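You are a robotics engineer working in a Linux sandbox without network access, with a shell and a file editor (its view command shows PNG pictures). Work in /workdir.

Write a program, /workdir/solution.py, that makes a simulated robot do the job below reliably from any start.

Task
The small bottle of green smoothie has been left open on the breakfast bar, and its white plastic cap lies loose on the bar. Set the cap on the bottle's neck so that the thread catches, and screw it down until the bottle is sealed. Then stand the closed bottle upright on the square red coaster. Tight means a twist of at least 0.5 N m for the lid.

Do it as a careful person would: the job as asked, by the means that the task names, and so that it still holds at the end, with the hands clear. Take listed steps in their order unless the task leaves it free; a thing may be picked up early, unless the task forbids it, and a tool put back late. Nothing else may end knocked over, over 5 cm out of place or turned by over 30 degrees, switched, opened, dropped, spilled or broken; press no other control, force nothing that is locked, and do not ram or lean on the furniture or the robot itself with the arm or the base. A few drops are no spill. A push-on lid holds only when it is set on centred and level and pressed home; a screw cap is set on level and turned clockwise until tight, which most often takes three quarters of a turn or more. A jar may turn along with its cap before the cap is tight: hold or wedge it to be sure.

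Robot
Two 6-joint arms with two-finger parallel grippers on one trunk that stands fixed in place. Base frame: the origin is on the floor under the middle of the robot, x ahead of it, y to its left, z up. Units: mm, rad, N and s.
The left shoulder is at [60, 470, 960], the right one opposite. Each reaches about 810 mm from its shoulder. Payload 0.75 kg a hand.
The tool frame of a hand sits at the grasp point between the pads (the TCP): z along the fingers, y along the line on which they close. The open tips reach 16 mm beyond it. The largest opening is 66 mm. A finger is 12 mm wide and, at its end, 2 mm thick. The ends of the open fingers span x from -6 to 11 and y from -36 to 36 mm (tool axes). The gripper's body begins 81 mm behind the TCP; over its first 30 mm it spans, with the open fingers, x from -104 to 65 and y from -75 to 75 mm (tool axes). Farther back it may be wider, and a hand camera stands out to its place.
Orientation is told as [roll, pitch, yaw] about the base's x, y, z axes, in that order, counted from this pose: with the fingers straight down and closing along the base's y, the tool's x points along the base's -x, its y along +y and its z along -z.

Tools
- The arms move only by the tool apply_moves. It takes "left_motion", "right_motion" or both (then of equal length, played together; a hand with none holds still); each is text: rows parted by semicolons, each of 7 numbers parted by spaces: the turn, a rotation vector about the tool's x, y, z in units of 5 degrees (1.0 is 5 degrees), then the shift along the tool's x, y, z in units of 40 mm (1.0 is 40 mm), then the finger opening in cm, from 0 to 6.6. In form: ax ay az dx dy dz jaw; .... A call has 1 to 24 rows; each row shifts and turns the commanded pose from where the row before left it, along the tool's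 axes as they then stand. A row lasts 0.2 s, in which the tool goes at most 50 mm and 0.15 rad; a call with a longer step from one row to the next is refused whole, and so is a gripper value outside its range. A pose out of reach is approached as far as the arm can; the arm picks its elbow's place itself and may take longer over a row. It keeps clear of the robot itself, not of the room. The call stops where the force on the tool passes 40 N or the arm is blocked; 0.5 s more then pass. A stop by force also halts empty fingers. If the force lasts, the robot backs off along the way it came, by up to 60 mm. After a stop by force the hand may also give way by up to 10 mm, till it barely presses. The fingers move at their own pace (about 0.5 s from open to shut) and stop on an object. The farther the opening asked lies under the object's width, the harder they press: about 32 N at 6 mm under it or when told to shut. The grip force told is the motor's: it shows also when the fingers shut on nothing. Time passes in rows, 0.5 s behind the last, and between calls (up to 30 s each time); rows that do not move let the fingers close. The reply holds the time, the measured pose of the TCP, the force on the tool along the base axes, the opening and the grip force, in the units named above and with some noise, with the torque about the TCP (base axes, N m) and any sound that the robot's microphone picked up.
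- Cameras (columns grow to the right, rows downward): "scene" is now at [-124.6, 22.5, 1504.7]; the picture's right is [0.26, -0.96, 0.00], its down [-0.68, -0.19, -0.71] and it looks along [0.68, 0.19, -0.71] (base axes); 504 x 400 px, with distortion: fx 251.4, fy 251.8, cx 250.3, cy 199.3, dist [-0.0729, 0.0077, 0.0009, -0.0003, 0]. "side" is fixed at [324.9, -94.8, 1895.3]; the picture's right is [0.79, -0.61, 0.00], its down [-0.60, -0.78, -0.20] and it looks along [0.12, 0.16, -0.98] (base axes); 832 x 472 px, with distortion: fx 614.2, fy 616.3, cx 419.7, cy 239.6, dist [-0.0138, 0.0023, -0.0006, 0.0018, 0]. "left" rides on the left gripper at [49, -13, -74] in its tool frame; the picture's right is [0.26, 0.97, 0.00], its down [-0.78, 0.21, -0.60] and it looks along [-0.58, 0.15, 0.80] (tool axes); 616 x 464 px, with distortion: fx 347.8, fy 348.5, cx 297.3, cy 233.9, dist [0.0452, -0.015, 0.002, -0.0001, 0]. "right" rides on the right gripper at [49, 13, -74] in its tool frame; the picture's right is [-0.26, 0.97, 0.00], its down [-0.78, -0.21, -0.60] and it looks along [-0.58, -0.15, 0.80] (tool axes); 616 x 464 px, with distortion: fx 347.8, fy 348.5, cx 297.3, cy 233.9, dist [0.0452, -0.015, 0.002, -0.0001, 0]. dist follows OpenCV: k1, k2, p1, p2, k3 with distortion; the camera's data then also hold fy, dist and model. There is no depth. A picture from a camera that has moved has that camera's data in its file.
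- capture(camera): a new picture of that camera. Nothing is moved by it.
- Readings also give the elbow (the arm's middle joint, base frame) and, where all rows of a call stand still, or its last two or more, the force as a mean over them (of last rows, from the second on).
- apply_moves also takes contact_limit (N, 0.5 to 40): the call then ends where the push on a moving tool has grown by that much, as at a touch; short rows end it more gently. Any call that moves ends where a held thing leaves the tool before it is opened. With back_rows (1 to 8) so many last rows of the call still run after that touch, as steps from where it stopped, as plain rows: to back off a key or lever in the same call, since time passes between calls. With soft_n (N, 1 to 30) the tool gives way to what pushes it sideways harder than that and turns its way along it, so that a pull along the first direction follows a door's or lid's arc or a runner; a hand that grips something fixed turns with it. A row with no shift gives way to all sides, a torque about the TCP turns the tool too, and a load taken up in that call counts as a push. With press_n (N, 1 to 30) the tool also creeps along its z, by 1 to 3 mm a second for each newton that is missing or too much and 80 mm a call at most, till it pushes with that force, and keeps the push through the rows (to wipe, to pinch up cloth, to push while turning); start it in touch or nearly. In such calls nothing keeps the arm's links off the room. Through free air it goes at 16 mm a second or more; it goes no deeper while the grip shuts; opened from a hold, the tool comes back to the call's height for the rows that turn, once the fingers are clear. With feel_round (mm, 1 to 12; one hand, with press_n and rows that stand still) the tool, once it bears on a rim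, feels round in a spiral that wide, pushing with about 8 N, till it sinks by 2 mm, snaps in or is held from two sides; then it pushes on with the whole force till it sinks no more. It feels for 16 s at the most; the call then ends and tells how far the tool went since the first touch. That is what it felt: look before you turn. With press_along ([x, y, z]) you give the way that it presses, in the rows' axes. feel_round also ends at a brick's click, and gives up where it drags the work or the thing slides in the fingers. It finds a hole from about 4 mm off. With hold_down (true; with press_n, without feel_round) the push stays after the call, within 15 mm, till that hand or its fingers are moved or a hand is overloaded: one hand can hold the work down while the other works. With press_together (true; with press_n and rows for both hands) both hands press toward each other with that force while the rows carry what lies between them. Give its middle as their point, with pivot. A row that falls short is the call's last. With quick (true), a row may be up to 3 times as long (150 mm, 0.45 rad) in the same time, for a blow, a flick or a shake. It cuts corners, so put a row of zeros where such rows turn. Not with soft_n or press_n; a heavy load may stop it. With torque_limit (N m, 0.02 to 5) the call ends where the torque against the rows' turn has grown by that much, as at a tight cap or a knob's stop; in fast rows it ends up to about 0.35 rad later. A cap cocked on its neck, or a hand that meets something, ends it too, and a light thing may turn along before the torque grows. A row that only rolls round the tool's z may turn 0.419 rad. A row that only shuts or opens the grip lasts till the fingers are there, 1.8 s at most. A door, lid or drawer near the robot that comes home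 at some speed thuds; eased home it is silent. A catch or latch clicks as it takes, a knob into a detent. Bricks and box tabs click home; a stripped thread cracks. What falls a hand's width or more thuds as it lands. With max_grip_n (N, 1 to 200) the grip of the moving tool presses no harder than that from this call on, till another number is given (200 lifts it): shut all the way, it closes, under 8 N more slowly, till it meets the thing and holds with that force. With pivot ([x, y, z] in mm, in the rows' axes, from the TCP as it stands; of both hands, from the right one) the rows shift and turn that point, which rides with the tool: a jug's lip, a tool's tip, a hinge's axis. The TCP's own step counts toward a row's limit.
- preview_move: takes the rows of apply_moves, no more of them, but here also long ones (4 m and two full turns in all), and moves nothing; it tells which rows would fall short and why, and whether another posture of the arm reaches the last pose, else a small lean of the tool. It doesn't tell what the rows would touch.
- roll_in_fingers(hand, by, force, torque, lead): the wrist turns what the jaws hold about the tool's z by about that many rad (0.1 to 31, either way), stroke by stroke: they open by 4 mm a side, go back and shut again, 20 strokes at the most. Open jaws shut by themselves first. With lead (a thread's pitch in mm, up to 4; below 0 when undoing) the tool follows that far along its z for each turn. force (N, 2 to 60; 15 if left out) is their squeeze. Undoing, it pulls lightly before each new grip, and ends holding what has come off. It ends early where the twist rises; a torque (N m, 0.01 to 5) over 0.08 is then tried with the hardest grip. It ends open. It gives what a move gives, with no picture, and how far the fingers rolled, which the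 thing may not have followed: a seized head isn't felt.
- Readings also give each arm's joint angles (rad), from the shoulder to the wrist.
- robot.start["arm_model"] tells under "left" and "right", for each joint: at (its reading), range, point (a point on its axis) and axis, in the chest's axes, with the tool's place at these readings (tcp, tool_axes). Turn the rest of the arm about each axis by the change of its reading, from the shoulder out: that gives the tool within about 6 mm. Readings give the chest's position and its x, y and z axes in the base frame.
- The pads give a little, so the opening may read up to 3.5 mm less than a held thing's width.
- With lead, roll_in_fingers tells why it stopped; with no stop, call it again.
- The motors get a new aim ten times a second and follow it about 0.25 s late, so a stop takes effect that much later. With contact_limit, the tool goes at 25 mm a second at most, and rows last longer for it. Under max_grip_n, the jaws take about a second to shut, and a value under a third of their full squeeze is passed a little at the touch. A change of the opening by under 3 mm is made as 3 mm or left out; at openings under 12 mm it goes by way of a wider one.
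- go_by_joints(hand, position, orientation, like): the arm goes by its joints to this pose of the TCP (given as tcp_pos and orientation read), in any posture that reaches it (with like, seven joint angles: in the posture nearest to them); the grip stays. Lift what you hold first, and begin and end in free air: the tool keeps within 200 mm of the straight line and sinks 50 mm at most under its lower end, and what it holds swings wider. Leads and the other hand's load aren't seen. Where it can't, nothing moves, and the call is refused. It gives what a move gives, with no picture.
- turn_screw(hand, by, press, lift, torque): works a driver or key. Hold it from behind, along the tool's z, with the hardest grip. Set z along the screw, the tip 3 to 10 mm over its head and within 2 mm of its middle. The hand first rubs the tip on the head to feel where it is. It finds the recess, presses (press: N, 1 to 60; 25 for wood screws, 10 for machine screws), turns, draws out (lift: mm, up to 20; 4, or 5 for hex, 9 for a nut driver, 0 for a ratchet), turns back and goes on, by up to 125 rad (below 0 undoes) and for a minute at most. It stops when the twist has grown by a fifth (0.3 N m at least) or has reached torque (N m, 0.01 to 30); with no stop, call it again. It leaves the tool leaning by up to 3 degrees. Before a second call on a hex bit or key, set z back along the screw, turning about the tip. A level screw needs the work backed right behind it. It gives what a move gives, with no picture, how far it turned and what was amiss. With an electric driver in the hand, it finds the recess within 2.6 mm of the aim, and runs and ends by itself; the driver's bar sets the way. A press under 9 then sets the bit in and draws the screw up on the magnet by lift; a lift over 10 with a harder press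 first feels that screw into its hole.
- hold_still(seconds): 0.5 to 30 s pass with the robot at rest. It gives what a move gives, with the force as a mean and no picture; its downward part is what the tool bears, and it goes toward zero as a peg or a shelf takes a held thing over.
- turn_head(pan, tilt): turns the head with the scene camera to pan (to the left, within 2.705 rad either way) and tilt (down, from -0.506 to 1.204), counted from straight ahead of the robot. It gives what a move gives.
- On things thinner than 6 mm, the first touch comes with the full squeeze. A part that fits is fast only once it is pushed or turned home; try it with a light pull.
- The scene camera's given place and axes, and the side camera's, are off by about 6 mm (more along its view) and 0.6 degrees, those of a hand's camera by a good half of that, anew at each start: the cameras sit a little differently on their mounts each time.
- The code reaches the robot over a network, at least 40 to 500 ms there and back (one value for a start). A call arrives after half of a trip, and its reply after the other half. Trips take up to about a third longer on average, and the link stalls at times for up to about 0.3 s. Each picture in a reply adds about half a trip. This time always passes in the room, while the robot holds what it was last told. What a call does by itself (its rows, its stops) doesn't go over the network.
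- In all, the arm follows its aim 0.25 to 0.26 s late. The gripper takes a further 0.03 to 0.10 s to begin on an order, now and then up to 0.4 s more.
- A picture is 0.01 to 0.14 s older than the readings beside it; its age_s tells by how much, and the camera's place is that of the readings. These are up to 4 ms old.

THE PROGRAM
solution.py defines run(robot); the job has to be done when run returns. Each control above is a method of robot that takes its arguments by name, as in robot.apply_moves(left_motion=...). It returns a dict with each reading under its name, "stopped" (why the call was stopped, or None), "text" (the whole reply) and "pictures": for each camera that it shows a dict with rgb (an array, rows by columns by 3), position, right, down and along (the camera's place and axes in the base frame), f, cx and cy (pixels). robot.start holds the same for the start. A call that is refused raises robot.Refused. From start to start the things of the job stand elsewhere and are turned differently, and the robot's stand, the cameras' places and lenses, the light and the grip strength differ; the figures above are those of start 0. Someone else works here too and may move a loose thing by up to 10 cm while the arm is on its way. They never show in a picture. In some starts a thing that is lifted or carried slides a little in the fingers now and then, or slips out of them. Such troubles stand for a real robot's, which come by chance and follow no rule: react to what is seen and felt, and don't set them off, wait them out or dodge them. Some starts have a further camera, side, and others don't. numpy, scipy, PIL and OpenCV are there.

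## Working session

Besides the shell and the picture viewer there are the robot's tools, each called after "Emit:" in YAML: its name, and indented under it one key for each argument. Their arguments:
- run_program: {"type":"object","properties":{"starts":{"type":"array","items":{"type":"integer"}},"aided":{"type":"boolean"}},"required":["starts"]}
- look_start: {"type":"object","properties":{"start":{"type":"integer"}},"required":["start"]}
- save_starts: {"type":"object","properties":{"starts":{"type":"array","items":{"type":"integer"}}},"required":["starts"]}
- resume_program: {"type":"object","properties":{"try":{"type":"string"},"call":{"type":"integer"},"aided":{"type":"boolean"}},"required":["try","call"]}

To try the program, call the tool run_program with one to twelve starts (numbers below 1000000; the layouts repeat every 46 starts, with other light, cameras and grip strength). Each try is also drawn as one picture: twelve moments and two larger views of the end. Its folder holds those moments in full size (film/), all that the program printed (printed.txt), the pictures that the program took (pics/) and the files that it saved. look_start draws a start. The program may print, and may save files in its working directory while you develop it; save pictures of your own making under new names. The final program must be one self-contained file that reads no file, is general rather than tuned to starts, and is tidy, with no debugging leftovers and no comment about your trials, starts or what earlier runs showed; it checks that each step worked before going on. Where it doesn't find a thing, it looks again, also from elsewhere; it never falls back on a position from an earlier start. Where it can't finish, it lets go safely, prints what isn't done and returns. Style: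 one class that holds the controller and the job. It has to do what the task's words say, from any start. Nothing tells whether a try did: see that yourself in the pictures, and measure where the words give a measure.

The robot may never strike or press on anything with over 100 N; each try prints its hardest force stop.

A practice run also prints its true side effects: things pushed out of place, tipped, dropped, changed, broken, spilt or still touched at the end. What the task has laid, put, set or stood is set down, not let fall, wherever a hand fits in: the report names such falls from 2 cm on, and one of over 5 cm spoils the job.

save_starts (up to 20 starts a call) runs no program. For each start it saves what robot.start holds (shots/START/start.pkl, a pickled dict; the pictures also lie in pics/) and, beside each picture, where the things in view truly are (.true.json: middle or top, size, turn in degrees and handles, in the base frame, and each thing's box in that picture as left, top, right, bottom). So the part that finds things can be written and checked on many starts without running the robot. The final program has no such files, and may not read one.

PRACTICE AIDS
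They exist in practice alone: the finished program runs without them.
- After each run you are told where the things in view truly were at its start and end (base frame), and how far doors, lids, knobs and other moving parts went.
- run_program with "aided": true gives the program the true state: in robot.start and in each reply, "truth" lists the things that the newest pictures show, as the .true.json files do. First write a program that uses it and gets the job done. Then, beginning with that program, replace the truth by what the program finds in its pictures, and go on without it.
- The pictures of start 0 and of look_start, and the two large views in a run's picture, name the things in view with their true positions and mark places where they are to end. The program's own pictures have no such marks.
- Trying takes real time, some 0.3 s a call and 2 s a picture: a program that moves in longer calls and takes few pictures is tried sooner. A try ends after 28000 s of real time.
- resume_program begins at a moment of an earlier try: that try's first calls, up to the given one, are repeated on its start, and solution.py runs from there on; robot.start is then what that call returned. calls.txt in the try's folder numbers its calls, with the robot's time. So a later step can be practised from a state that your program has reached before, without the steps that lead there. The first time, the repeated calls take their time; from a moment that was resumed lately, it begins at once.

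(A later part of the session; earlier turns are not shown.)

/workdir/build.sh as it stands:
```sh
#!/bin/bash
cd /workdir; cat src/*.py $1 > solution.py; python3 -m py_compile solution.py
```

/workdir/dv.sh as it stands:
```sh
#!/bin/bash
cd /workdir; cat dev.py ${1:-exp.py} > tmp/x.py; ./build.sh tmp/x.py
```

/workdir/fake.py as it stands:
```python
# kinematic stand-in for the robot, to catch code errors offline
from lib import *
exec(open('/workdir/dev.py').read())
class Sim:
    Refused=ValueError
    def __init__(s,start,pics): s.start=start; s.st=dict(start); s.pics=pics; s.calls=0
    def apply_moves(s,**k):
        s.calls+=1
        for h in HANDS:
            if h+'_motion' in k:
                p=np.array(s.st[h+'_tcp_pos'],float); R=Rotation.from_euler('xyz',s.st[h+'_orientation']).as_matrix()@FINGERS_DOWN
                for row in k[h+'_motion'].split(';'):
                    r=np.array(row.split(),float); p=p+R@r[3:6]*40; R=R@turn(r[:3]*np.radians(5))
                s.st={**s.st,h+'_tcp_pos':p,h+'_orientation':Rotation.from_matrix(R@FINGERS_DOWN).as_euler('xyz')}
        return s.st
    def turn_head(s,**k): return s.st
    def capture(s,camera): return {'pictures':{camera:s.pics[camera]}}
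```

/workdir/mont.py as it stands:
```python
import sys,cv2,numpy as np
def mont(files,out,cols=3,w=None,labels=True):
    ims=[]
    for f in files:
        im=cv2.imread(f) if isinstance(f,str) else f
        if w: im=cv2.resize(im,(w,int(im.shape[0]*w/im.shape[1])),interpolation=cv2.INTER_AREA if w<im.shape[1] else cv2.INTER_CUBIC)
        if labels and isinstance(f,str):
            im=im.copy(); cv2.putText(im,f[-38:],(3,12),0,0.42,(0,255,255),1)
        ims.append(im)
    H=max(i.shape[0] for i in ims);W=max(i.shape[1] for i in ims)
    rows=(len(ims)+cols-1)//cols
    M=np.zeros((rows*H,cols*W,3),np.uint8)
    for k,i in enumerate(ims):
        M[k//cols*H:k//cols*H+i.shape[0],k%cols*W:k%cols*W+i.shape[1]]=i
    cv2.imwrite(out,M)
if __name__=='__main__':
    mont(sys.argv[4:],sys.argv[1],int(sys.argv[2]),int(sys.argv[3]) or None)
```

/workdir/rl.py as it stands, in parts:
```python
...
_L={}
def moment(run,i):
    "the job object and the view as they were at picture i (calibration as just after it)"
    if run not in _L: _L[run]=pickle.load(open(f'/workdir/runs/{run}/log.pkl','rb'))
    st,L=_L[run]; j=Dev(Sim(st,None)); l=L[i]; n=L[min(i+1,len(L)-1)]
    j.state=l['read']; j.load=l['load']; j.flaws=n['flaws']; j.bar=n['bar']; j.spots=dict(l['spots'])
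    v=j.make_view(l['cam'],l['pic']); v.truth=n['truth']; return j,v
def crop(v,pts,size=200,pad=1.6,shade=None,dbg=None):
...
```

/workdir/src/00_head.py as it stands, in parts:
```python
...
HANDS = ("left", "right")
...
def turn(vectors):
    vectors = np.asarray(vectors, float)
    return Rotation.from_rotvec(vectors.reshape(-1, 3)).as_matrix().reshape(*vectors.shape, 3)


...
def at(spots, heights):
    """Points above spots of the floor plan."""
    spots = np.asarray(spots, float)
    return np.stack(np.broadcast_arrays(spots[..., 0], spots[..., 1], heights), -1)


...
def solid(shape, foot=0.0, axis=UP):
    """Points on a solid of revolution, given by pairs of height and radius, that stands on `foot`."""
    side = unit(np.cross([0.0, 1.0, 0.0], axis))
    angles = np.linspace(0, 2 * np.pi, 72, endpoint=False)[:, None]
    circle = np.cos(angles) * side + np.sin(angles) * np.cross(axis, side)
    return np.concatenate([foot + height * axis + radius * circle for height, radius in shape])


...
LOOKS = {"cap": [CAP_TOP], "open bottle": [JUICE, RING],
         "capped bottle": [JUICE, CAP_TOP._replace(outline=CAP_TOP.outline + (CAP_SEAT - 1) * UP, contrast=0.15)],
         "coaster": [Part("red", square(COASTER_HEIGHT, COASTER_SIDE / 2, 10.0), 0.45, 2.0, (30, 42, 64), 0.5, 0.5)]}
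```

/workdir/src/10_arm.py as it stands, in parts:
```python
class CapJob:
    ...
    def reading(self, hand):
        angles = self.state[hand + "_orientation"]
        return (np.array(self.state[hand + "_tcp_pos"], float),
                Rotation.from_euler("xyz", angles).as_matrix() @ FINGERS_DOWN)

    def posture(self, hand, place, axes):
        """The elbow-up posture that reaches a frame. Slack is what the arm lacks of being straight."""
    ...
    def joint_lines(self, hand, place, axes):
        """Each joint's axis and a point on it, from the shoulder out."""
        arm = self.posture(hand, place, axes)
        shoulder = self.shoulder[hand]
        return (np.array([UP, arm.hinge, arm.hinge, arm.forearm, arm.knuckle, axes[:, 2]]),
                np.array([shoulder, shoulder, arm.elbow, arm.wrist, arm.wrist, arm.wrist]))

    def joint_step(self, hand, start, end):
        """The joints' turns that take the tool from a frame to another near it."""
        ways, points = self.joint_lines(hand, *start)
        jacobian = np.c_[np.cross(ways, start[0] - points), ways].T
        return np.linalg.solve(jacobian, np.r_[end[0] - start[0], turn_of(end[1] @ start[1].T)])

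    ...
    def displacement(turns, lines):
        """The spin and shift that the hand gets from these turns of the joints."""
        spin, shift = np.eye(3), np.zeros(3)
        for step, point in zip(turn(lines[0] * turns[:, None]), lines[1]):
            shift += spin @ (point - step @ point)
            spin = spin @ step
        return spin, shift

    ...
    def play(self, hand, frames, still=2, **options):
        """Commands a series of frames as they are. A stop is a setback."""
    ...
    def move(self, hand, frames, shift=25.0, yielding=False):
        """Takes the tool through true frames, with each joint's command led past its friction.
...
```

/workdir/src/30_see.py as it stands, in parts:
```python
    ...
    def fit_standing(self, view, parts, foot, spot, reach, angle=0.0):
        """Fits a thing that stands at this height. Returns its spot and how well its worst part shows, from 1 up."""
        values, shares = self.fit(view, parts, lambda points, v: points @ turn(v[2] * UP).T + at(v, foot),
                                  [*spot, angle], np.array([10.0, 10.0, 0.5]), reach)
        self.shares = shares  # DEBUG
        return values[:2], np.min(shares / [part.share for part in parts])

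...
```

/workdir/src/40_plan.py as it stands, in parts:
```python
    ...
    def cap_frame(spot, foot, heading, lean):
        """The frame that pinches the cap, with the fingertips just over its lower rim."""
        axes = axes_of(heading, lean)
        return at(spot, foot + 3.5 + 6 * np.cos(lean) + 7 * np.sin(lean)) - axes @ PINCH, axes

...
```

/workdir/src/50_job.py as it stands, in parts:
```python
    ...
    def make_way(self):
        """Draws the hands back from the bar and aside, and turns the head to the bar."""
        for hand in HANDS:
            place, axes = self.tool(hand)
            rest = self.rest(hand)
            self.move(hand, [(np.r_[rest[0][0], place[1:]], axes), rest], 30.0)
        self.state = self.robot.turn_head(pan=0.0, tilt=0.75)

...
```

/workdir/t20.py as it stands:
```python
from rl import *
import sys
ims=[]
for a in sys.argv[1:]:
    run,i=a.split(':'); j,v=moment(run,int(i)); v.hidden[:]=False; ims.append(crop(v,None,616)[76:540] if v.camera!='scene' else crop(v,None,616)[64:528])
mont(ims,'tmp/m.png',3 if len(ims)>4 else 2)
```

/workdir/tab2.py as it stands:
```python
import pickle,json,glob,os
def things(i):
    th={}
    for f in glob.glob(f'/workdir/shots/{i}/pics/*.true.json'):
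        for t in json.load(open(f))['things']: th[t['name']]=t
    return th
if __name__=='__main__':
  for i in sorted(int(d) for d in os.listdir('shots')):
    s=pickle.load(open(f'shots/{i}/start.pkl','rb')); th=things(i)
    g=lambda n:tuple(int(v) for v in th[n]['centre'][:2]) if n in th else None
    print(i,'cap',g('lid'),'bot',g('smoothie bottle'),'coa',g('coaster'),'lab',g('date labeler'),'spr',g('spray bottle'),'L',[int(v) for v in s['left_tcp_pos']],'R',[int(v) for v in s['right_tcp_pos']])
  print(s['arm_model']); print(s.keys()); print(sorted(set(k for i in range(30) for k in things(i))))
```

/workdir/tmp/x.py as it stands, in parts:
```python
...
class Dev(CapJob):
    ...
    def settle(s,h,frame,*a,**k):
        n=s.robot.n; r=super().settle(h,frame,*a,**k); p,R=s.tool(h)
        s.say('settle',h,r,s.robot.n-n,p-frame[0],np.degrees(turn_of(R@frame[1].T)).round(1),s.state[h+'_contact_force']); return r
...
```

View /workdir/tmp/m.png

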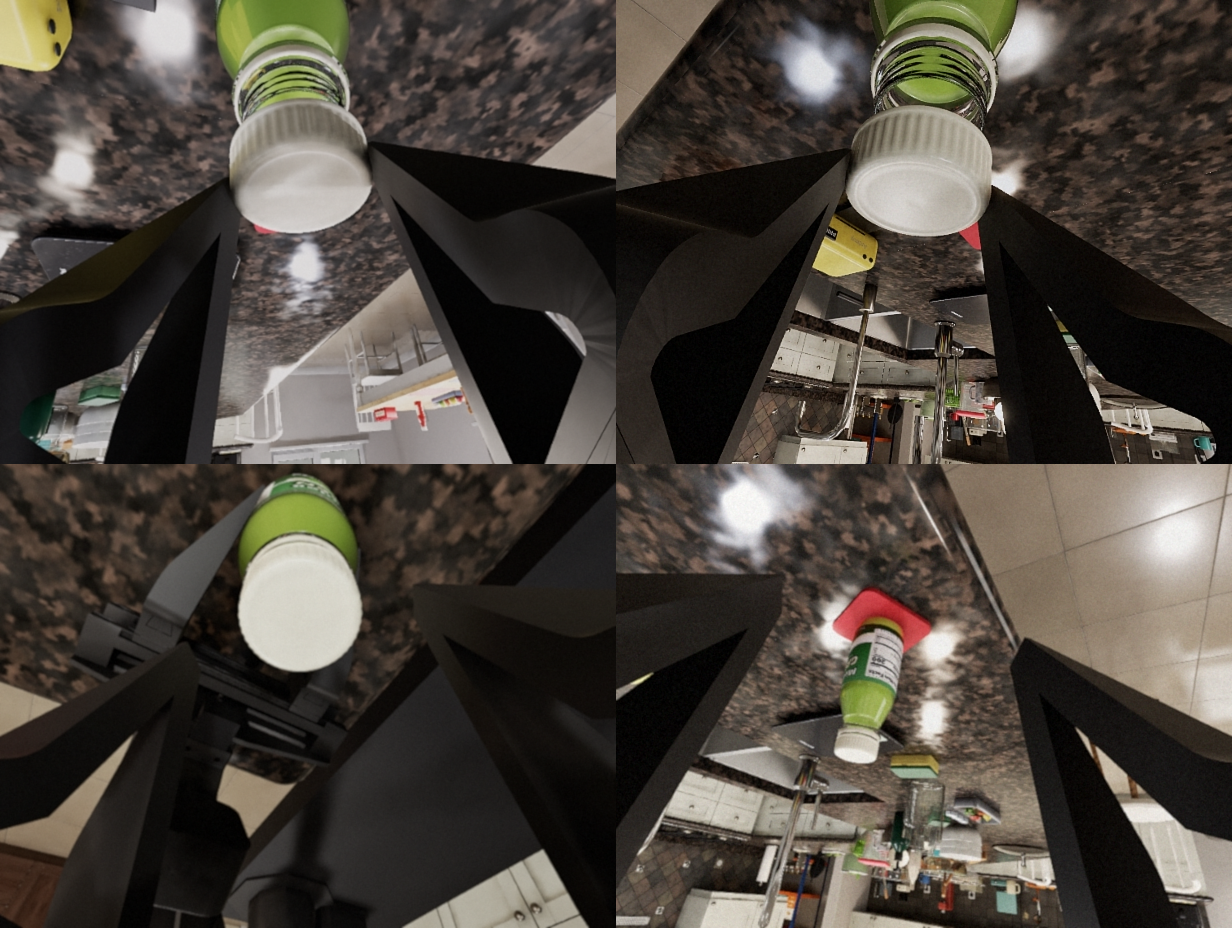

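```bash
cd /workdir; cat > t21.py <<'E'
from rl import *
ims=[]
for run,i in (('020_start8',10),('020_start8',13),('020_start8',14),('020_start3',44)):
    j,v=moment(run,i); print(j.spots,j.bar)
    if i!=44:
        s,q=j.fit_standing(v,LOOKS['open bottle'],j.bar,j.spots['bottle'],6.0); print(s,q,j.shares)
        d=v.dbg
        for off in ((3,3),(6,4)): print(j.fit_standing(v,LOOKS['open bottle'],j.bar,j.spots['bottle']+off,3.0),j.shares)
    else: d=None
    ims.append(crop(v,solid([(90,28),(150,21)],at(j.spots['bottle'],j.bar)),500,1.2,dbg=d))
mont(ims,'tmp/m.png',4)
E
python3 t21.py;  grep " down " runs/020_start6/say.txt | cut -c1-150 | sed -n 22,60p
```

```text
{'bottle': array([ 464.59, -227.18]), 'coaster': array([ 665.53, -152.14]), 'cap': array([416.58, -41.8 ])} 918.2621033391658
[ 469.16 -228.67] 1.5789473684210527 [0.95 0.85]
(array([ 469.09, -228.62]), np.float64(1.5964912280701755)) [0.96 0.85]
(array([ 469.08, -228.4 ]), np.float64(1.5798611111111112)) [0.95 0.88]
{'bottle': array([ 469.18, -228.68]), 'coaster': array([ 665.53, -152.14])} 916.4974217546211
[ 467.54 -230.78] 0.8974358974358975 [0.54 0.49]
(array([ 472.24, -228.11]), np.float64(0.8148148148148148)) [0.49 0.53]
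(array([ 475.13, -225.79]), np.float64(0.65)) [0.57 0.33]
{'bottle': array([ 467.57, -230.72]), 'coaster': array([ 665.53, -152.14])} 916.5343119805792
[ 467.05 -230.88] 0.9027777777777778 [0.54 0.46]
(array([ 471.75, -228.95]), np.float64(1.0833333333333333)) [0.82 0.54]
(array([ 473.4 , -228.16]), np.float64(0.7563025210084033)) [0.7  0.38]
{'bottle': array([ 399.6 , -166.44]), 'coaster': array([671.02, -80.28])} 915.9558545374265
c147 p25 251s down 10.8 [-0.29  0.16 -2.89] [12.4, -14.8, 5.5] T [-1.  0.  8.] t0 b0 t0
c148 p25 252s down 8.6 [ 1.99 -0.83  1.97] [16.2, -20.6, 10.1] T [ 2. -1. 11.] t1 b0 t0
c159 p26 266s down 17.1 [-0.66 -0.21 -0.31] [2.9, -4.9, 7.8] T [-2.  0. 17.] t0 b0 t0
c160 p26 267s down 14.9 [-0.53  0.38 -3.22] [14.0, -18.0, 6.4] T [-2.  1. 12.] t0 b0 t0
c161 p26 268s down 12.7 [-0.23  0.18 -2.29] [16.4, -21.1, 11.2] T [-1.  1. 11.] t0 b0 t0
c162 p26 270s down 10.5 [1.06 0.08 0.92] [3.1, -5.2, -4.5] T [ 0.  0. 12.] t1 b0 t0
c169 p27 279s down 16.5 [ 0.45  0.33 -2.41] [16.4, -20.8, 11.2] T [ 0. -1. 15.] t0 b0 t0
c170 p27 280s down 14.3 [ 0.45  0.23 -1.4 ] [15.7, -19.6, 9.9] T [ 0. -1. 14.] t0 b0 t0
c171 p27 281s down 12.1 [ 0.86  0.22 -2.91] [15.8, -18.3, 8.2] T [ 1. -1. 10.] t0 b0 t0
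c172 p27 282s down 9.9 [ 0.56 -0.17 -1.78] [16.9, -20.9, 10.7] T [ 0. -1.  9.] t0 b0 t0
c173 p27 284s down 7.7 [-0.33  0.74  0.17] [16.6, -20.3, 10.2] T [ 1. -1.  9.] t1 b0 t0
c183 p28 296s down 17.1 [-0.02 -0.01  2.22] [-1.0, 0.6, 3.5] T [ 1.  1. 20.] t0 b0 t0
c184 p28 298s down 14.9 [-0.12 -0.11  1.81] [5.9, -4.9, 7.6] T [ 1.  1. 17.] t0 b0 t0
c185 p28 299s down 12.7 [ 0.08 -0.53 -0.21] [-6.0, 9.2, -5.4] T [ 1.  1. 13.] t0 b0 t0
c186 p28 300s down 10.5 [-0.13 -0.83  0.89] [15.5, -18.9, 10.3] T [ 1.  0. 12.] t0 b0 t0
c187 p28 301s down 8.3 [1.1  0.06 0.39] [15.8, -19.6, 9.8] T [2. 1. 9.] t0 b0 t0
c188 p28 302s down 6.1 [0.61 0.37 1.79] [17.6, -19.3, 11.3] T [2. 1. 9.] t0 b0 t0
c189 p28 304s down 3.9 [-1.    0.58  4.23] [15.8, -19.8, 11.9] T [1. 2. 9.] t1 b0 t1
c199 p29 317s down 16.6 [ 0.84 -0.21  1.1 ] [17.5, -18.8, 11.3] T [-2.  0. 19.] t0 b0 t0
c200 p29 318s down 14.4 [-0.55 -0.2   0.53] [16.4, -21.0, 10.6] T [-3. -1. 16.] t0 b0 t0
c201 p29 319s down 12.2 [0.67 0.6  0.43] [17.3, -20.3, 11.0] T [-2.  0. 14.] t0 b0 t0
c202 p29 320s down 10.0 [0.67 0.6  2.84] [11.7, -13.4, 4.9] T [-2.  0. 14.] t1 b0 t0
c203 p29 322s down 7.8 [0.17 0.49 2.13] [14.8, -16.9, 9.5] T [-2.  0. 11.] t0 b0 t0
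c204 p29 323s down 5.6 [-0.33  0.09  1.93] [16.3, -19.2, 10.4] T [-3.  0.  8.] t0 b0 t0
c205 p29 324s down 3.4 [-0.43  0.1   4.05] [15.8, -19.6, 11.4] T [-3.  0.  8.] t1 b0 t0
c206 p29 325s down 1.2 [-0.44  0.09  6.25] [4.1, -4.2, 10.4] T [-3.  0.  8.] t1 b0 t0
c216 p30 338s down 17.5 [ 0.33 -0.43 -0.51] [0.8, -2.7, 7.6] T [ 2. -1. 17.] t0 b0 t0
c217 p30 339s down 15.3 [ 1.45 -0.35 -4.61] [18.2, -21.3, 10.3] T [ 3. -1. 12.] t0 b0 t0
c218 p30 340s down 13.1 [-2.45  0.16 -4.81] [17.5, -20.4, 10.2] T [-1. -1.  9.] t0 b0 t0
c219 p30 341s down 10.9 [ 0.45 -0.64 -1.48] [-12.3, 13.3, -8.7] T [ 2. -2. 10.] t1 b0 t0
c227 p31 351s down 17.6 [ 0.41 -0.12 -0.8 ] [18.0, -20.9, 10.4] T [-1.  2. 18.] t0 b0 t0
c228 p31 353s down 15.4 [-0.27  0.19 -1.76] [17.7, -22.0, 10.8] T [-1.  2. 14.] t1 b0 t0
c229 p31 354s down 13.2 [-0.28 -0.41  2.14] [-10.7, 13.4, -7.2] T [-1.  1. 16.] t1 b0 t0
c230 p31 355s down 11.0 [-0.68 -1.01  2.43] [0.3, -1.1, 5.8] T [-2.  1. 14.] t0 b0 t0
c231 p31 356s down 8.8 [0.13 0.07 2.4 ] [13.4, -15.2, 8.1] T [-1.  2. 12.] t0 b0 t0
c232 p31 358s down 6.6 [-0.46 -0.02  1.3 ] [15.0, -18.9, 10.0] T [-2.  2.  9.] t0 b0 t0
c233 p31 359s down 4.4 [ 0.73 -0.43  3.13] [16.6, -18.8, 11.0] T [0. 2. 9.] t1 b0 t0
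c234 p31 360s down 2.2 [-0.15 -0.01  5.25] [8.0, -10.9, 2.5] T [-1.  2.  8.] t1 b0 t0
c249 p32 379s down 16.5 [ 0.76 -0.1   2.52] [13.6, -15.5, 7.4] T [ 0. -2. 20.] t1 b0 t0
```

View /workdir/tmp/m.png

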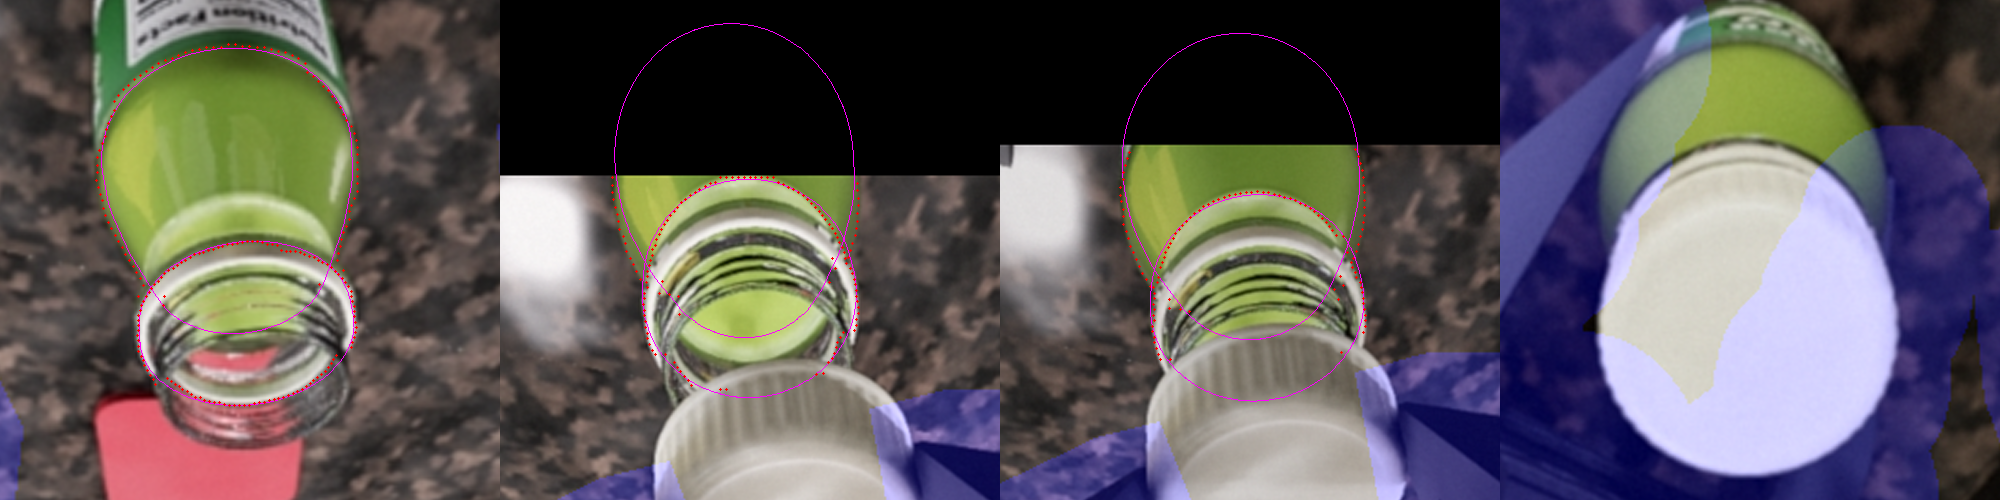

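```bash
cd /workdir; cat > t22.py <<'E'
from rl import *
import sys
def lags(run):
    st,L=pickle.load(open(f'/workdir/runs/{run}/log.pkl','rb')); C=pickle.load(open(f'/workdir/runs/{run}/calls.pkl','rb'))
    j=Dev(Sim(st,None)); cmd=dict(j.command); prev=dict(j.command); out=[]
    for n,k,a,o in C:
        if k!='apply_moves': continue
        h='left' if 'left_motion' in a else 'right'; p,R=c0=cmd[h]
        for row in a[h+'_motion'].split(';'):
            r=np.array(row.split(),float); p=p+R@r[3:6]*40; R=R@turn(r[:3]*np.radians(5))
        j.state=o; rd=j.reading(h); cmd[h]=rd if o['stopped'] else (p,R)
        out.append((n,h,np.degrees(j.joint_step(h,rd,cmd[h])),np.degrees(j.joint_step(h,prev[h],rd)),np.degrees(j.joint_step(h,c0,cmd[h])),rd[0])); prev[h]=rd
    return out
if __name__=='__main__':
    for n,h,lag,mv,dc,p in lags(sys.argv[1]):
        if int(sys.argv[2])<=n<=int(sys.argv[3]): print(n,' | '.join('%5.2f %5.2f'%(mv[k],lag[k]) for k in range(6)),p)
E
python3 t22.py 020_start6 176 234
```

```text
176  0.05  0.34 |  0.79  0.18 | -2.62 -0.97 |  0.08 -0.64 |  2.23  0.21 | -0.14 -0.26 [ 399.5   55.7 1099.1]
178  0.03  0.47 |  0.04 -2.17 |  0.28  0.83 |  0.00 -0.68 | -0.60 -0.51 | -0.29  0.08 [ 400.6   54.8 1097.8]
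179  0.01  0.56 | -0.09 -2.40 |  0.41  1.10 |  0.07 -0.75 | -0.09 -0.72 | -0.00  0.59 [ 400.3   55.6 1096.1]
180  0.37  0.30 | -0.03 -2.64 |  0.39  1.10 | -0.40 -0.55 | -0.18 -0.78 |  0.85 -0.04 [ 401.7   57.2 1094.1]
181 -0.46  0.34 | -0.04 -2.85 |  0.14  1.10 |  0.63 -0.87 | -0.13 -0.78 | -0.88  0.16 [ 400.    55.8 1093.7]
182  0.16  0.59 | -0.54 -2.51 |  0.39  0.69 | -0.09 -1.10 | -0.37 -0.43 |  0.16  0.53 [ 400.3   57.3 1096.7]
183  0.18  0.48 |  0.01 -0.44 |  0.01  0.76 | -0.54 -0.75 | -0.12 -0.43 |  0.39  0.26 [ 400.4   56.9 1096.7]
184 -0.05  0.20 | -0.03 -0.34 |  0.51  0.50 |  0.10 -0.54 | -0.38 -0.17 |  0.04 -0.22 [ 400.3   56.8 1094.1]
185 -0.09  0.25 |  0.11 -0.45 |  0.58  0.30 |  0.22 -0.62 | -0.47  0.03 | -0.49  0.11 [ 400.5   56.4 1089.9]
186 -0.09  0.35 | -0.03 -2.60 |  0.25  0.95 |  0.14 -0.76 | -0.24 -0.38 |  0.04  0.55 [ 400.3   56.1 1088.8]
187  0.21  0.48 | -0.04 -2.77 |  0.57  1.14 | -0.15 -0.82 | -0.47 -0.49 |  0.24  0.47 [ 401.5   57.  1086.1]
188 -0.00  0.17 | -0.12 -2.89 |  0.32  1.62 | -0.04 -0.80 | -0.14 -0.98 |  0.11  0.35 [ 401.    57.3 1085.3]
189 -0.12  0.24 | -0.69 -2.36 |  1.16  1.15 |  0.00 -0.79 | -0.98 -0.64 | -0.32  0.30 [ 399.4   57.5 1085.5]
190 -0.02  0.25 | -0.07 -2.34 |  0.00  0.43 |  0.02 -0.82 |  0.35 -0.33 | -0.02  0.26 [ 398.5   58.4 1085.6]
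191  0.01  0.56 |  0.16  0.28 | -2.13 -0.92 |  0.06 -0.87 |  1.68  0.24 |  0.08  0.68 [ 398.8   58.4 1095.8]
192 -0.15  0.30 |  1.25  0.00 | -3.38 -0.54 | -0.04 -0.78 |  2.42  0.11 |  0.12  0.12 [ 399.4   55.2 1103. ]
193  0.02  0.28 | -0.00 -2.10 |  0.38  0.74 | -0.01 -0.61 | -0.37 -0.41 |  0.03 -0.05 [ 399.8   55.  1101.1]
194 -0.13  0.39 | -0.10 -2.14 |  0.32  0.86 |  0.47 -1.01 | -0.23 -0.43 | -0.47  0.26 [ 400.    55.4 1100.3]
196 -0.03  0.31 | -0.17 -2.56 |  1.79  0.62 | -0.21 -1.09 | -0.99 -0.36 | -0.08  0.32 [ 398.6   55.6 1091.5]
197  0.03  0.24 | -0.19 -2.71 | -0.36  0.08 | -0.57 -0.58 |  0.22 -0.23 |  0.31  0.39 [ 397.1   54.8 1095.3]
198 -0.05  0.23 | -0.12 -2.70 | -0.02  0.96 |  0.35 -0.50 |  0.06 -0.72 | -0.07  0.03 [ 397.4   55.6 1096.4]
199 -0.03  0.24 |  0.03 -2.91 |  0.20  1.52 |  0.28 -0.69 | -0.36 -1.05 | -0.04  0.00 [ 398.4   55.4 1095.3]
200 -0.02  0.26 | -0.48 -2.67 |  1.33  0.99 | -0.27 -0.62 | -1.01 -0.63 | -0.01 -0.03 [ 397.    55.4 1092.5]
201  0.13  0.14 | -0.07 -2.59 |  0.55  0.83 |  0.06 -0.50 | -0.49 -0.45 |  0.11 -0.17 [ 398.2   56.2 1090.2]
202  0.00  0.06 | -0.09 -2.49 |  0.12  1.08 | -0.01 -0.46 | -0.15 -0.59 |  0.00 -0.28 [ 398.2   56.2 1090.4]
203 -0.06  0.04 | -0.03 -2.40 |  0.56  0.80 |  0.03 -0.45 | -0.36 -0.41 | -0.06 -0.33 [ 397.7   56.1 1087.5]
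204 -0.08  0.07 | -0.09 -2.30 |  0.60  0.60 |  0.03 -0.46 | -0.51 -0.25 | -0.08 -0.31 [ 397.2   55.7 1085.1]
205 -0.00  0.09 | -0.25 -2.02 |  0.48  0.48 | -0.01 -0.45 | -0.51 -0.08 | -0.00 -0.30 [ 397.1   55.7 1085. ]
206 -0.08  0.19 | -0.00  0.12 |  0.00  0.44 |  0.22 -0.66 | -0.01 -0.03 | -0.39  0.08 [ 397.1   55.7 1085. ]
207 -0.02  0.18 |  0.03  0.19 | -0.33 -0.53 |  0.06 -0.65 |  0.88  0.19 | -0.07  0.04 [ 395.9   57.2 1085.7]
208  0.09  0.47 |  0.63  0.13 | -2.99 -0.61 | -0.39 -0.61 |  2.31 -0.16 |  0.55  0.23 [ 396.3   55.9 1096.3]
209  0.32  0.38 |  0.68  0.06 | -2.47 -0.50 | -0.13 -0.48 |  1.78 -0.31 |  0.31  0.05 [ 399.1   56.4 1103.6]
210 -0.07  0.14 | -0.01 -2.10 |  1.19  0.16 |  0.37 -0.63 | -1.25 -0.26 | -0.50  0.12 [ 400.5   55.6 1097.7]
211  0.07  0.07 | -0.17 -2.11 |  0.30 -0.09 | -0.29 -0.59 | -0.07  0.22 |  0.44  0.20 [ 399.7   56.  1097.4]
212 -0.02  0.05 | -0.05 -2.15 | -0.60 -0.49 |  0.01 -0.45 |  0.65 -0.31 | -0.02 -0.17 [ 399.    56.6 1100.9]
214 -0.05  0.14 |  0.01  0.17 |  0.34  0.18 |  0.22 -0.64 | -0.99 -0.36 | -0.10 -0.08 [ 400.8   54.9 1100. ]
215  0.05  0.41 |  0.16  0.20 |  0.20  0.08 |  0.06 -0.93 |  0.03 -0.01 |  0.04  0.23 [ 401.2   55.4 1097.1]
216  0.05  0.37 |  0.29 -0.09 |  0.01  0.43 | -0.32 -0.78 | -0.06 -0.60 |  0.02  0.23 [ 401.3   54.4 1094.4]
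217  0.04  0.31 | -0.16 -2.25 |  1.47  0.08 |  0.16 -0.79 | -1.32 -0.10 |  0.01  0.26 [ 402.4   54.5 1088.1]
218 -0.27  0.28 | -0.56 -2.08 |  1.25 -0.11 | -0.05 -0.90 | -0.40 -0.12 |  0.04  0.24 [ 398.5   55.  1085.7]
219  0.23  0.46 |  0.07 -0.22 | -0.13 -0.36 | -0.12 -0.81 | -0.62 -0.29 |  0.07  0.16 [ 401.4   54.2 1086.8]
220  0.02  0.44 |  0.04 -0.32 | -0.10  0.14 | -0.01 -0.83 |  0.06 -0.77 |  0.02  0.16 [ 401.6   54.2 1087. ]
221  0.05  0.36 | -0.04 -0.08 | -0.53 -0.69 |  0.14 -0.78 |  0.57  0.07 | -0.20 -0.03 [ 401.9   55.3 1090.1]
222 -0.32  0.27 |  0.04 -0.16 | -0.81 -1.32 |  0.06 -0.83 |  1.18  0.55 | -0.36  0.30 [ 398.6   54.9 1093.4]
223  0.07  0.56 |  0.04 -0.17 | -1.29 -0.86 | -0.05 -0.92 |  1.13  0.11 |  0.49  0.35 [ 398.6   55.7 1099.9]
225  0.18  0.54 | -0.16 -2.56 |  0.91  0.69 | -0.08 -0.89 | -0.64 -0.60 |  0.08  0.30 [ 399.5   56.8 1096.3]
226  0.10  0.45 | -0.27 -2.57 |  0.21  0.88 | -0.16 -0.73 | -0.05 -0.79 | -0.13  0.07 [ 399.2   57.8 1097.5]
227 -0.13  0.27 | -0.12 -2.61 |  0.78  0.76 |  0.36 -0.87 | -0.67 -0.64 | -0.09  0.20 [ 399.3   57.7 1094.5]
228  0.03  0.26 | -0.64 -2.17 |  1.72 -0.22 | -0.19 -0.91 | -1.47  0.27 |  0.28  0.33 [ 398.6   58.  1091.3]
229 -0.02  0.29 |  0.09 -0.09 | -0.43 -0.70 | -0.06 -0.86 |  0.23  0.43 | -0.01 -0.06 [ 398.6   57.4 1093. ]
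230 -0.01  0.33 |  0.22 -0.14 | -0.04  0.27 | -0.17 -0.55 |  0.12  0.05 | -0.07 -0.09 [ 398.2   56.8 1091.1]
231  0.02  0.34 |  0.10 -2.26 |  0.18  0.68 |  0.34 -0.73 |  0.05 -0.35 | -0.28  0.16 [ 399.    57.9 1088.9]
232  0.06  0.30 | -0.15 -2.30 |  0.85  0.57 | -0.31 -0.61 | -0.63 -0.37 |  0.50  0.12 [ 398.4   57.8 1085.6]
233 -0.06  0.34 | -0.14 -2.30 |  0.42  0.83 |  0.36 -0.74 | -0.75 -0.32 | -0.42  0.06 [ 399.6   57.4 1085.2]
234  0.08  0.28 | -0.29 -2.05 |  0.50  0.78 | -0.35 -0.61 | -0.30 -0.24 |  0.33  0.14 [ 398.7   57.8 1085.1]
```

```bash
cd /workdir; grep twist runs/020_start1/say.txt | awk '{printf "%s:%s ",$5,$6}'; echo; grep twist runs/020_start7/say.txt | awk '{printf "%s:%s ",$5,$6}'; echo; python3 - <<'E'
import pickle
C=pickle.load(open('/workdir/runs/020_start1/calls.pkl','rb'))
for n,k,a,o in C:
    if 212<=n<=252 and k!='capture':
        t={x['name']:x for x in o['truth']}; b=t.get('smoothie bottle',{}); c=t.get('coaster',{})
        h='left' if 'left_motion' in a else 'right'
        print(n,h[0],b.get('centre'),b.get('tilt'),c.get('centre'),o[h+'_tcp_pos'],o[h+'_contact_force'],o[h+'_opening'],[l for l in o['text'].split('\n') if 'ound' in l or 'hear' in l])
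E
```

```text
9:0.08 17:0.11 26:0.07 34:0.10 43:0.09 52:0.08 60:0.11 69:0.12 77:0.09 86:0.13 95:0.09 9:0.09 17:0.10 26:0.08 34:0.11 43:0.10 52:0.13 60:0.12 69:0.14 77:0.14 86:0.13 95:0.14 9:0.09 17:0.11 26:0.11 34:0.09 43:0.07 52:0.05 60:0.22 64:0.32 67:0.47 70:0.63 74:0.67 77:0.85 
9:0.08 17:0.04 26:0.11 34:0.09 43:0.09 52:0.03 60:0.03 69:0.09 77:0.05 86:0.07 95:0.10 9:0.13 17:0.09 26:0.08 34:0.08 43:0.10 52:0.09 60:0.08 69:0.12 77:0.09 86:0.10 95:0.08 9:0.11 17:0.06 26:0.09 34:0.09 43:0.08 52:0.11 60:0.28 64:0.41 67:0.54 70:0.63 74:0.74 77:0.74 81:0.87 
212 l [315.0, 127.0, 989.0] 0 [564.0, 6.0, 918.0] [314.8, 125.9, 1076.8] [-1.9, 1.2, -0.3] 66.0 []
213 l [315.0, 127.0, 989.0] 0 [564.0, 6.0, 918.0] [314.0, 125.5, 1086.8] [-8.7, 11.1, -10.0] 66.0 []
214 l [315.0, 127.0, 989.0] 0 [564.0, 6.0, 918.0] [313.4, 126.0, 1103.2] [-11.0, 13.8, -10.0] 66.0 []
215 l [314.0, 127.0, 989.0] 0 [564.0, 6.0, 918.0] [188.9, 541.6, 1152.6] [-6.4, -2.2, -10.0] 66.0 []
217 r [315.0, 128.0, 990.0] 2 [564.0, 6.0, 918.0] [300.0, 133.3, 984.6] [-0.5, 2.0, -10.7] 53.5 []
218 r [315.0, 128.0, 989.0] 0 [564.0, 6.0, 918.0] [300.7, 133.3, 1003.6] [-0.9, -0.2, -3.1] 53.8 []
219 r [335.0, 118.0, 989.0] 0 [564.0, 6.0, 918.0] [320.5, 123.8, 1003.4] [2.6, 22.2, 0.5] 53.8 []
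221 r [359.0, 105.0, 989.0] 0 [564.0, 6.0, 918.0] [344.8, 110.9, 1003.2] [1.4, 9.2, -1.3] 53.8 []
222 r [381.0, 94.0, 990.0] 2 [564.0, 6.0, 918.0] [370.5, 100.9, 1009.8] [-2.9, -6.3, 2.7] 52.6 []
224 r [395.0, 86.0, 989.0] 1 [564.0, 6.0, 918.0] [385.0, 93.3, 1009.3] [-0.6, 11.6, 4.9] 52.6 []
225 r [424.0, 70.0, 990.0] 2 [564.0, 6.0, 918.0] [413.8, 77.4, 1009.2] [-8.7, -14.1, 3.6] 52.6 []
227 r [446.0, 63.0, 990.0] 3 [564.0, 6.0, 918.0] [436.4, 70.2, 1009.4] [-9.6, -12.9, 5.8] 52.6 []
228 r [465.0, 53.0, 990.0] 3 [564.0, 6.0, 918.0] [456.1, 60.3, 1009.4] [-9.0, -10.2, 7.4] 52.6 []
230 r [487.0, 41.0, 991.0] 6 [564.0, 6.0, 918.0] [479.6, 48.3, 1009.7] [-10.6, -10.0, 9.3] 52.6 []
231 r [507.0, 22.0, 991.0] 20 [564.0, 6.0, 918.0] [508.3, 32.0, 992.7] [-4.7, -3.6, 5.6] 55.2 []
233 r [527.0, 13.0, 991.0] 25 [571.0, 3.0, 918.0] [531.3, 21.7, 993.1] [-9.7, -15.2, 3.8] 52.3 []
234 r [546.0, 0.0, 990.0] 27 [587.0, -1.0, 918.0] [551.3, 9.5, 994.1] [-13.8, -18.6, 0.0] 51.1 []
236 r [546.0, 2.0, 994.0] 26 [587.0, -1.0, 918.0] [551.4, 11.0, 998.2] [-1.2, -1.7, -6.7] 50.9 []
237 r [544.0, 5.0, 998.0] 26 [587.0, -1.0, 918.0] [549.7, 14.6, 1002.2] [2.9, 2.7, -6.7] 50.9 []
239 r [543.0, 7.0, 990.0] 26 [587.0, -1.0, 918.0] [548.6, 15.9, 994.2] [-8.0, -15.0, 1.6] 50.9 []
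240 r [543.0, 7.0, 990.0] 26 [587.0, -1.0, 918.0] [548.7, 15.7, 994.6] [12.1, 21.0, -4.6] 50.9 []
241 r [543.0, 6.0, 990.0] 26 [587.0, -1.0, 918.0] [548.5, 15.1, 994.6] [12.2, 20.4, -5.9] 50.9 []
242 r [543.0, 6.0, 990.0] 26 [587.0, -1.0, 918.0] [548.5, 14.9, 994.5] [5.3, 8.9, -5.4] 50.9 []
243 r [603.0, 11.0, 949.0] 89 [592.0, -1.0, 918.0] [548.9, 14.5, 995.1] [10.2, 16.7, -3.2] 65.8 ['heard: thud']
244 r [603.0, 11.0, 949.0] 89 [592.0, -1.0, 918.0] [536.4, 10.2, 990.8] [13.3, 19.7, -4.9] 65.8 []
245 r [603.0, 11.0, 949.0] 89 [592.0, -1.0, 918.0] [522.8, 8.6, 992.8] [13.2, 19.8, -4.9] 65.8 []
246 r [603.0, 11.0, 949.0] 89 [592.0, -1.0, 918.0] [510.0, 7.9, 993.7] [11.3, 18.0, -5.3] 65.8 []
247 r [603.0, 11.0, 949.0] 89 [592.0, -1.0, 918.0] [498.1, 7.4, 994.9] [12.0, 18.1, -5.4] 65.8 []
248 r [603.0, 11.0, 949.0] 89 [592.0, -1.0, 918.0] [484.1, 3.4, 993.1] [10.5, 16.5, -4.5] 65.8 []
249 r [603.0, 11.0, 949.0] 89 [592.0, -1.0, 918.0] [470.3, 2.4, 994.5] [10.4, 16.7, -5.4] 65.8 []
250 r [603.0, 11.0, 949.0] 89 [592.0, -1.0, 918.0] [383.4, -74.2, 1140.9] [-9.0, -11.4, -8.6] 65.8 []
252 r [603.0, 11.0, 949.0] 89 [592.0, -1.0, 918.0] [363.3, -176.4, 1163.1] [11.7, 13.5, 11.4] 65.8 []
```

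```bash
cd /workdir; python3 - <<'E'
from rl import *
from rl import _L
for run in ('020_start1','020_start7'):
    moment(run,0); print(run,[(i,l['call']) for i,l in enumerate(_L[run][1]) if l['cam'] in HANDS and l['load'][l['cam']]=='bottle'])
E
python3 t20.py 020_start1:33 020_start1:34 020_start1:39 020_start1:41 020_start7:38 020_start7:40
```

```text
020_start1 [(13, 45), (14, 52), (15, 55), (16, 58), (17, 61), (18, 64), (19, 67), (20, 69), (33, 216), (34, 220), (35, 223), (36, 226), (37, 229), (38, 232), (39, 235), (40, 238)]
020_start7 [(13, 43), (14, 49), (15, 52), (16, 55), (17, 57), (33, 227), (34, 232), (35, 235), (36, 238), (37, 241), (38, 244), (39, 247), (40, 250)]
```

View /workdir/tmp/m.png

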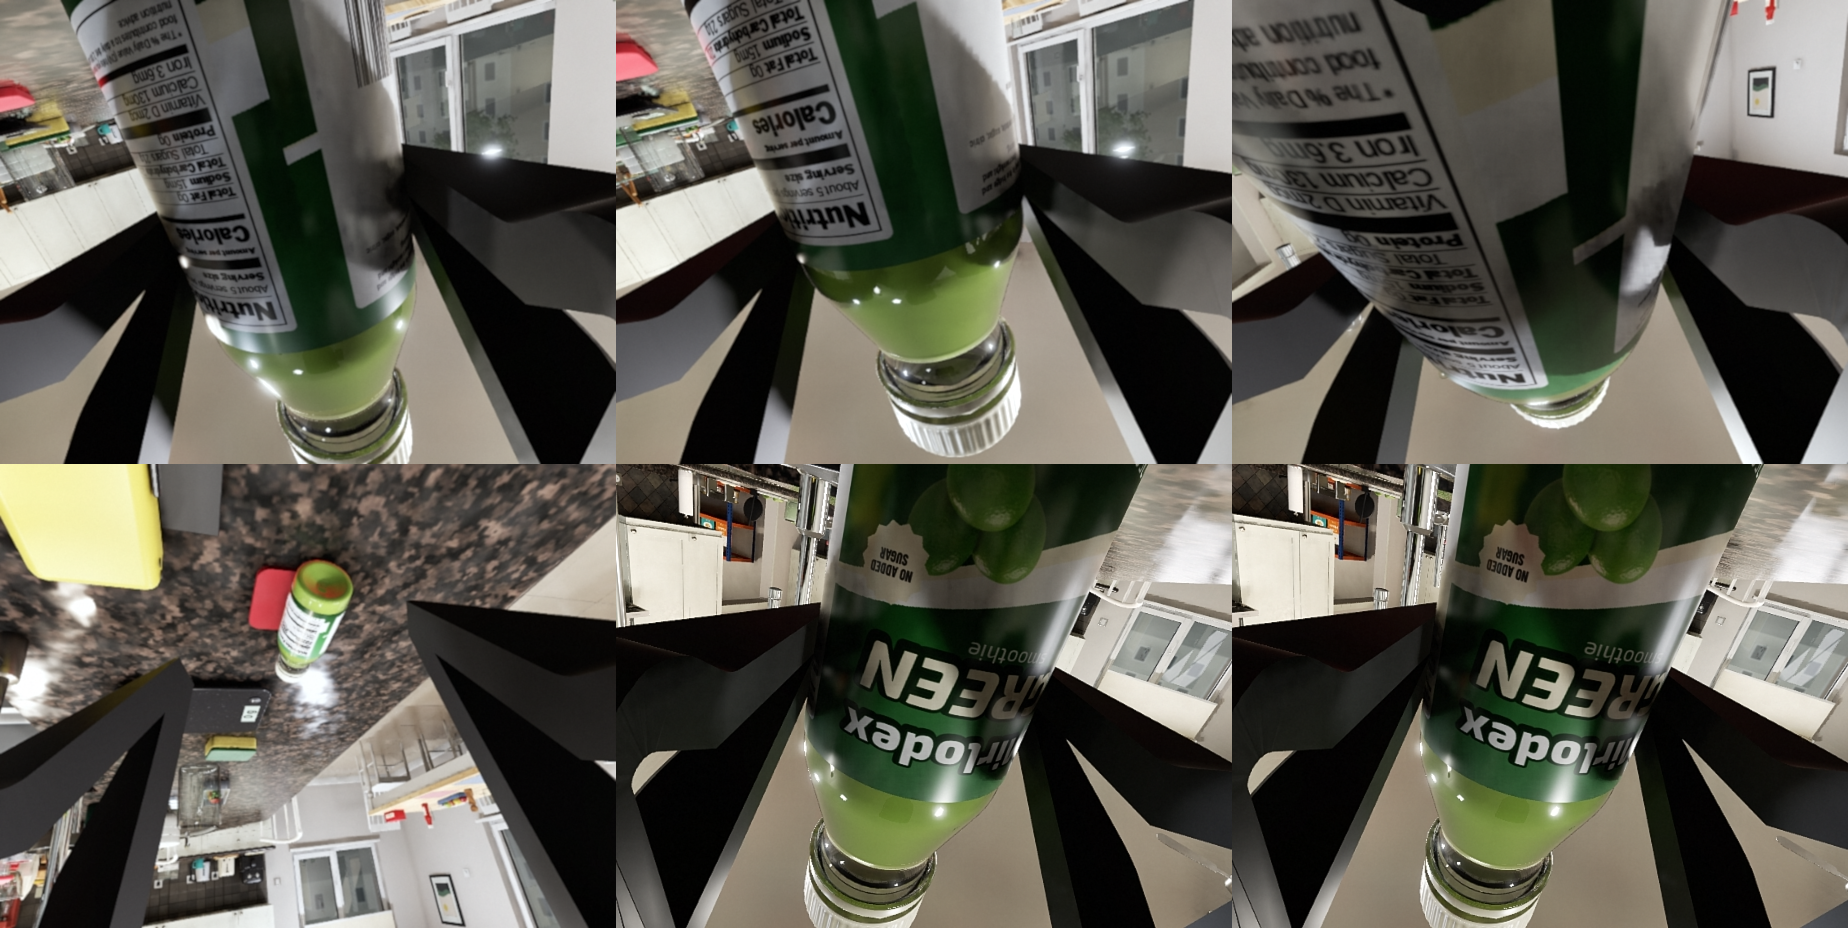

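```bash
cd /workdir; python3 - <<'E'
import cv2,glob,numpy as np
f=['/workdir/runs/020_start8/d02_map.png','/workdir/runs/020_start8/d03_map.png','/workdir/runs/020_start3/d02_map.png']
cv2.imwrite('/workdir/tmp/m.png',np.hstack([cv2.resize(cv2.imread(x)[100:400,170:530],None,fx=1.5,fy=1.5) for x in f]))
E
cat > exp2.py <<'E'
def run(robot):
    j=Dev(robot); h='left'
    def nudge(t):
        spin,shift=j.displacement(np.radians(t),j.joint_lines(h,*j.command[h])); p,R=j.command[h]; b=j.reading(h)
        j.play(h,[(spin@p+shift,spin@R)],still=1); return np.degrees(j.joint_step(h,b,j.reading(h))),j.reading(h)[0]-b[0]
    try:
        j.make_way()
        fr=j.cap_frame(np.array([400.,46]),1120,np.radians(-53),np.radians(25)); j.move(h,[fr],30.)
        fr=j.cap_frame(np.array([400.,46]),1100,np.radians(-53),np.radians(25)); j.settle(h,fr,2,3)
        print('slack',j.posture(h,*j.reading(h)).slack)
        for k,st,n in ((4,.1,8),(3,.1,8),(0,.06,8),(1,.35,12)):
            for sg in (1,-1):
                out=[nudge(np.eye(6)[k]*st*sg) for _ in range(n)]
                print('joint',k,sg*st,np.array([o[0][k] for o in out]),'others',np.sum([o[0] for o in out],0),'xyz',np.sum([o[1] for o in out],0))
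                if k==1: print(np.array([o[1] for o in out]).T)
    except Exception: print(traceback.format_exc()[-900:])
E
./dv.sh exp2.py
```

```text
(no output)
```

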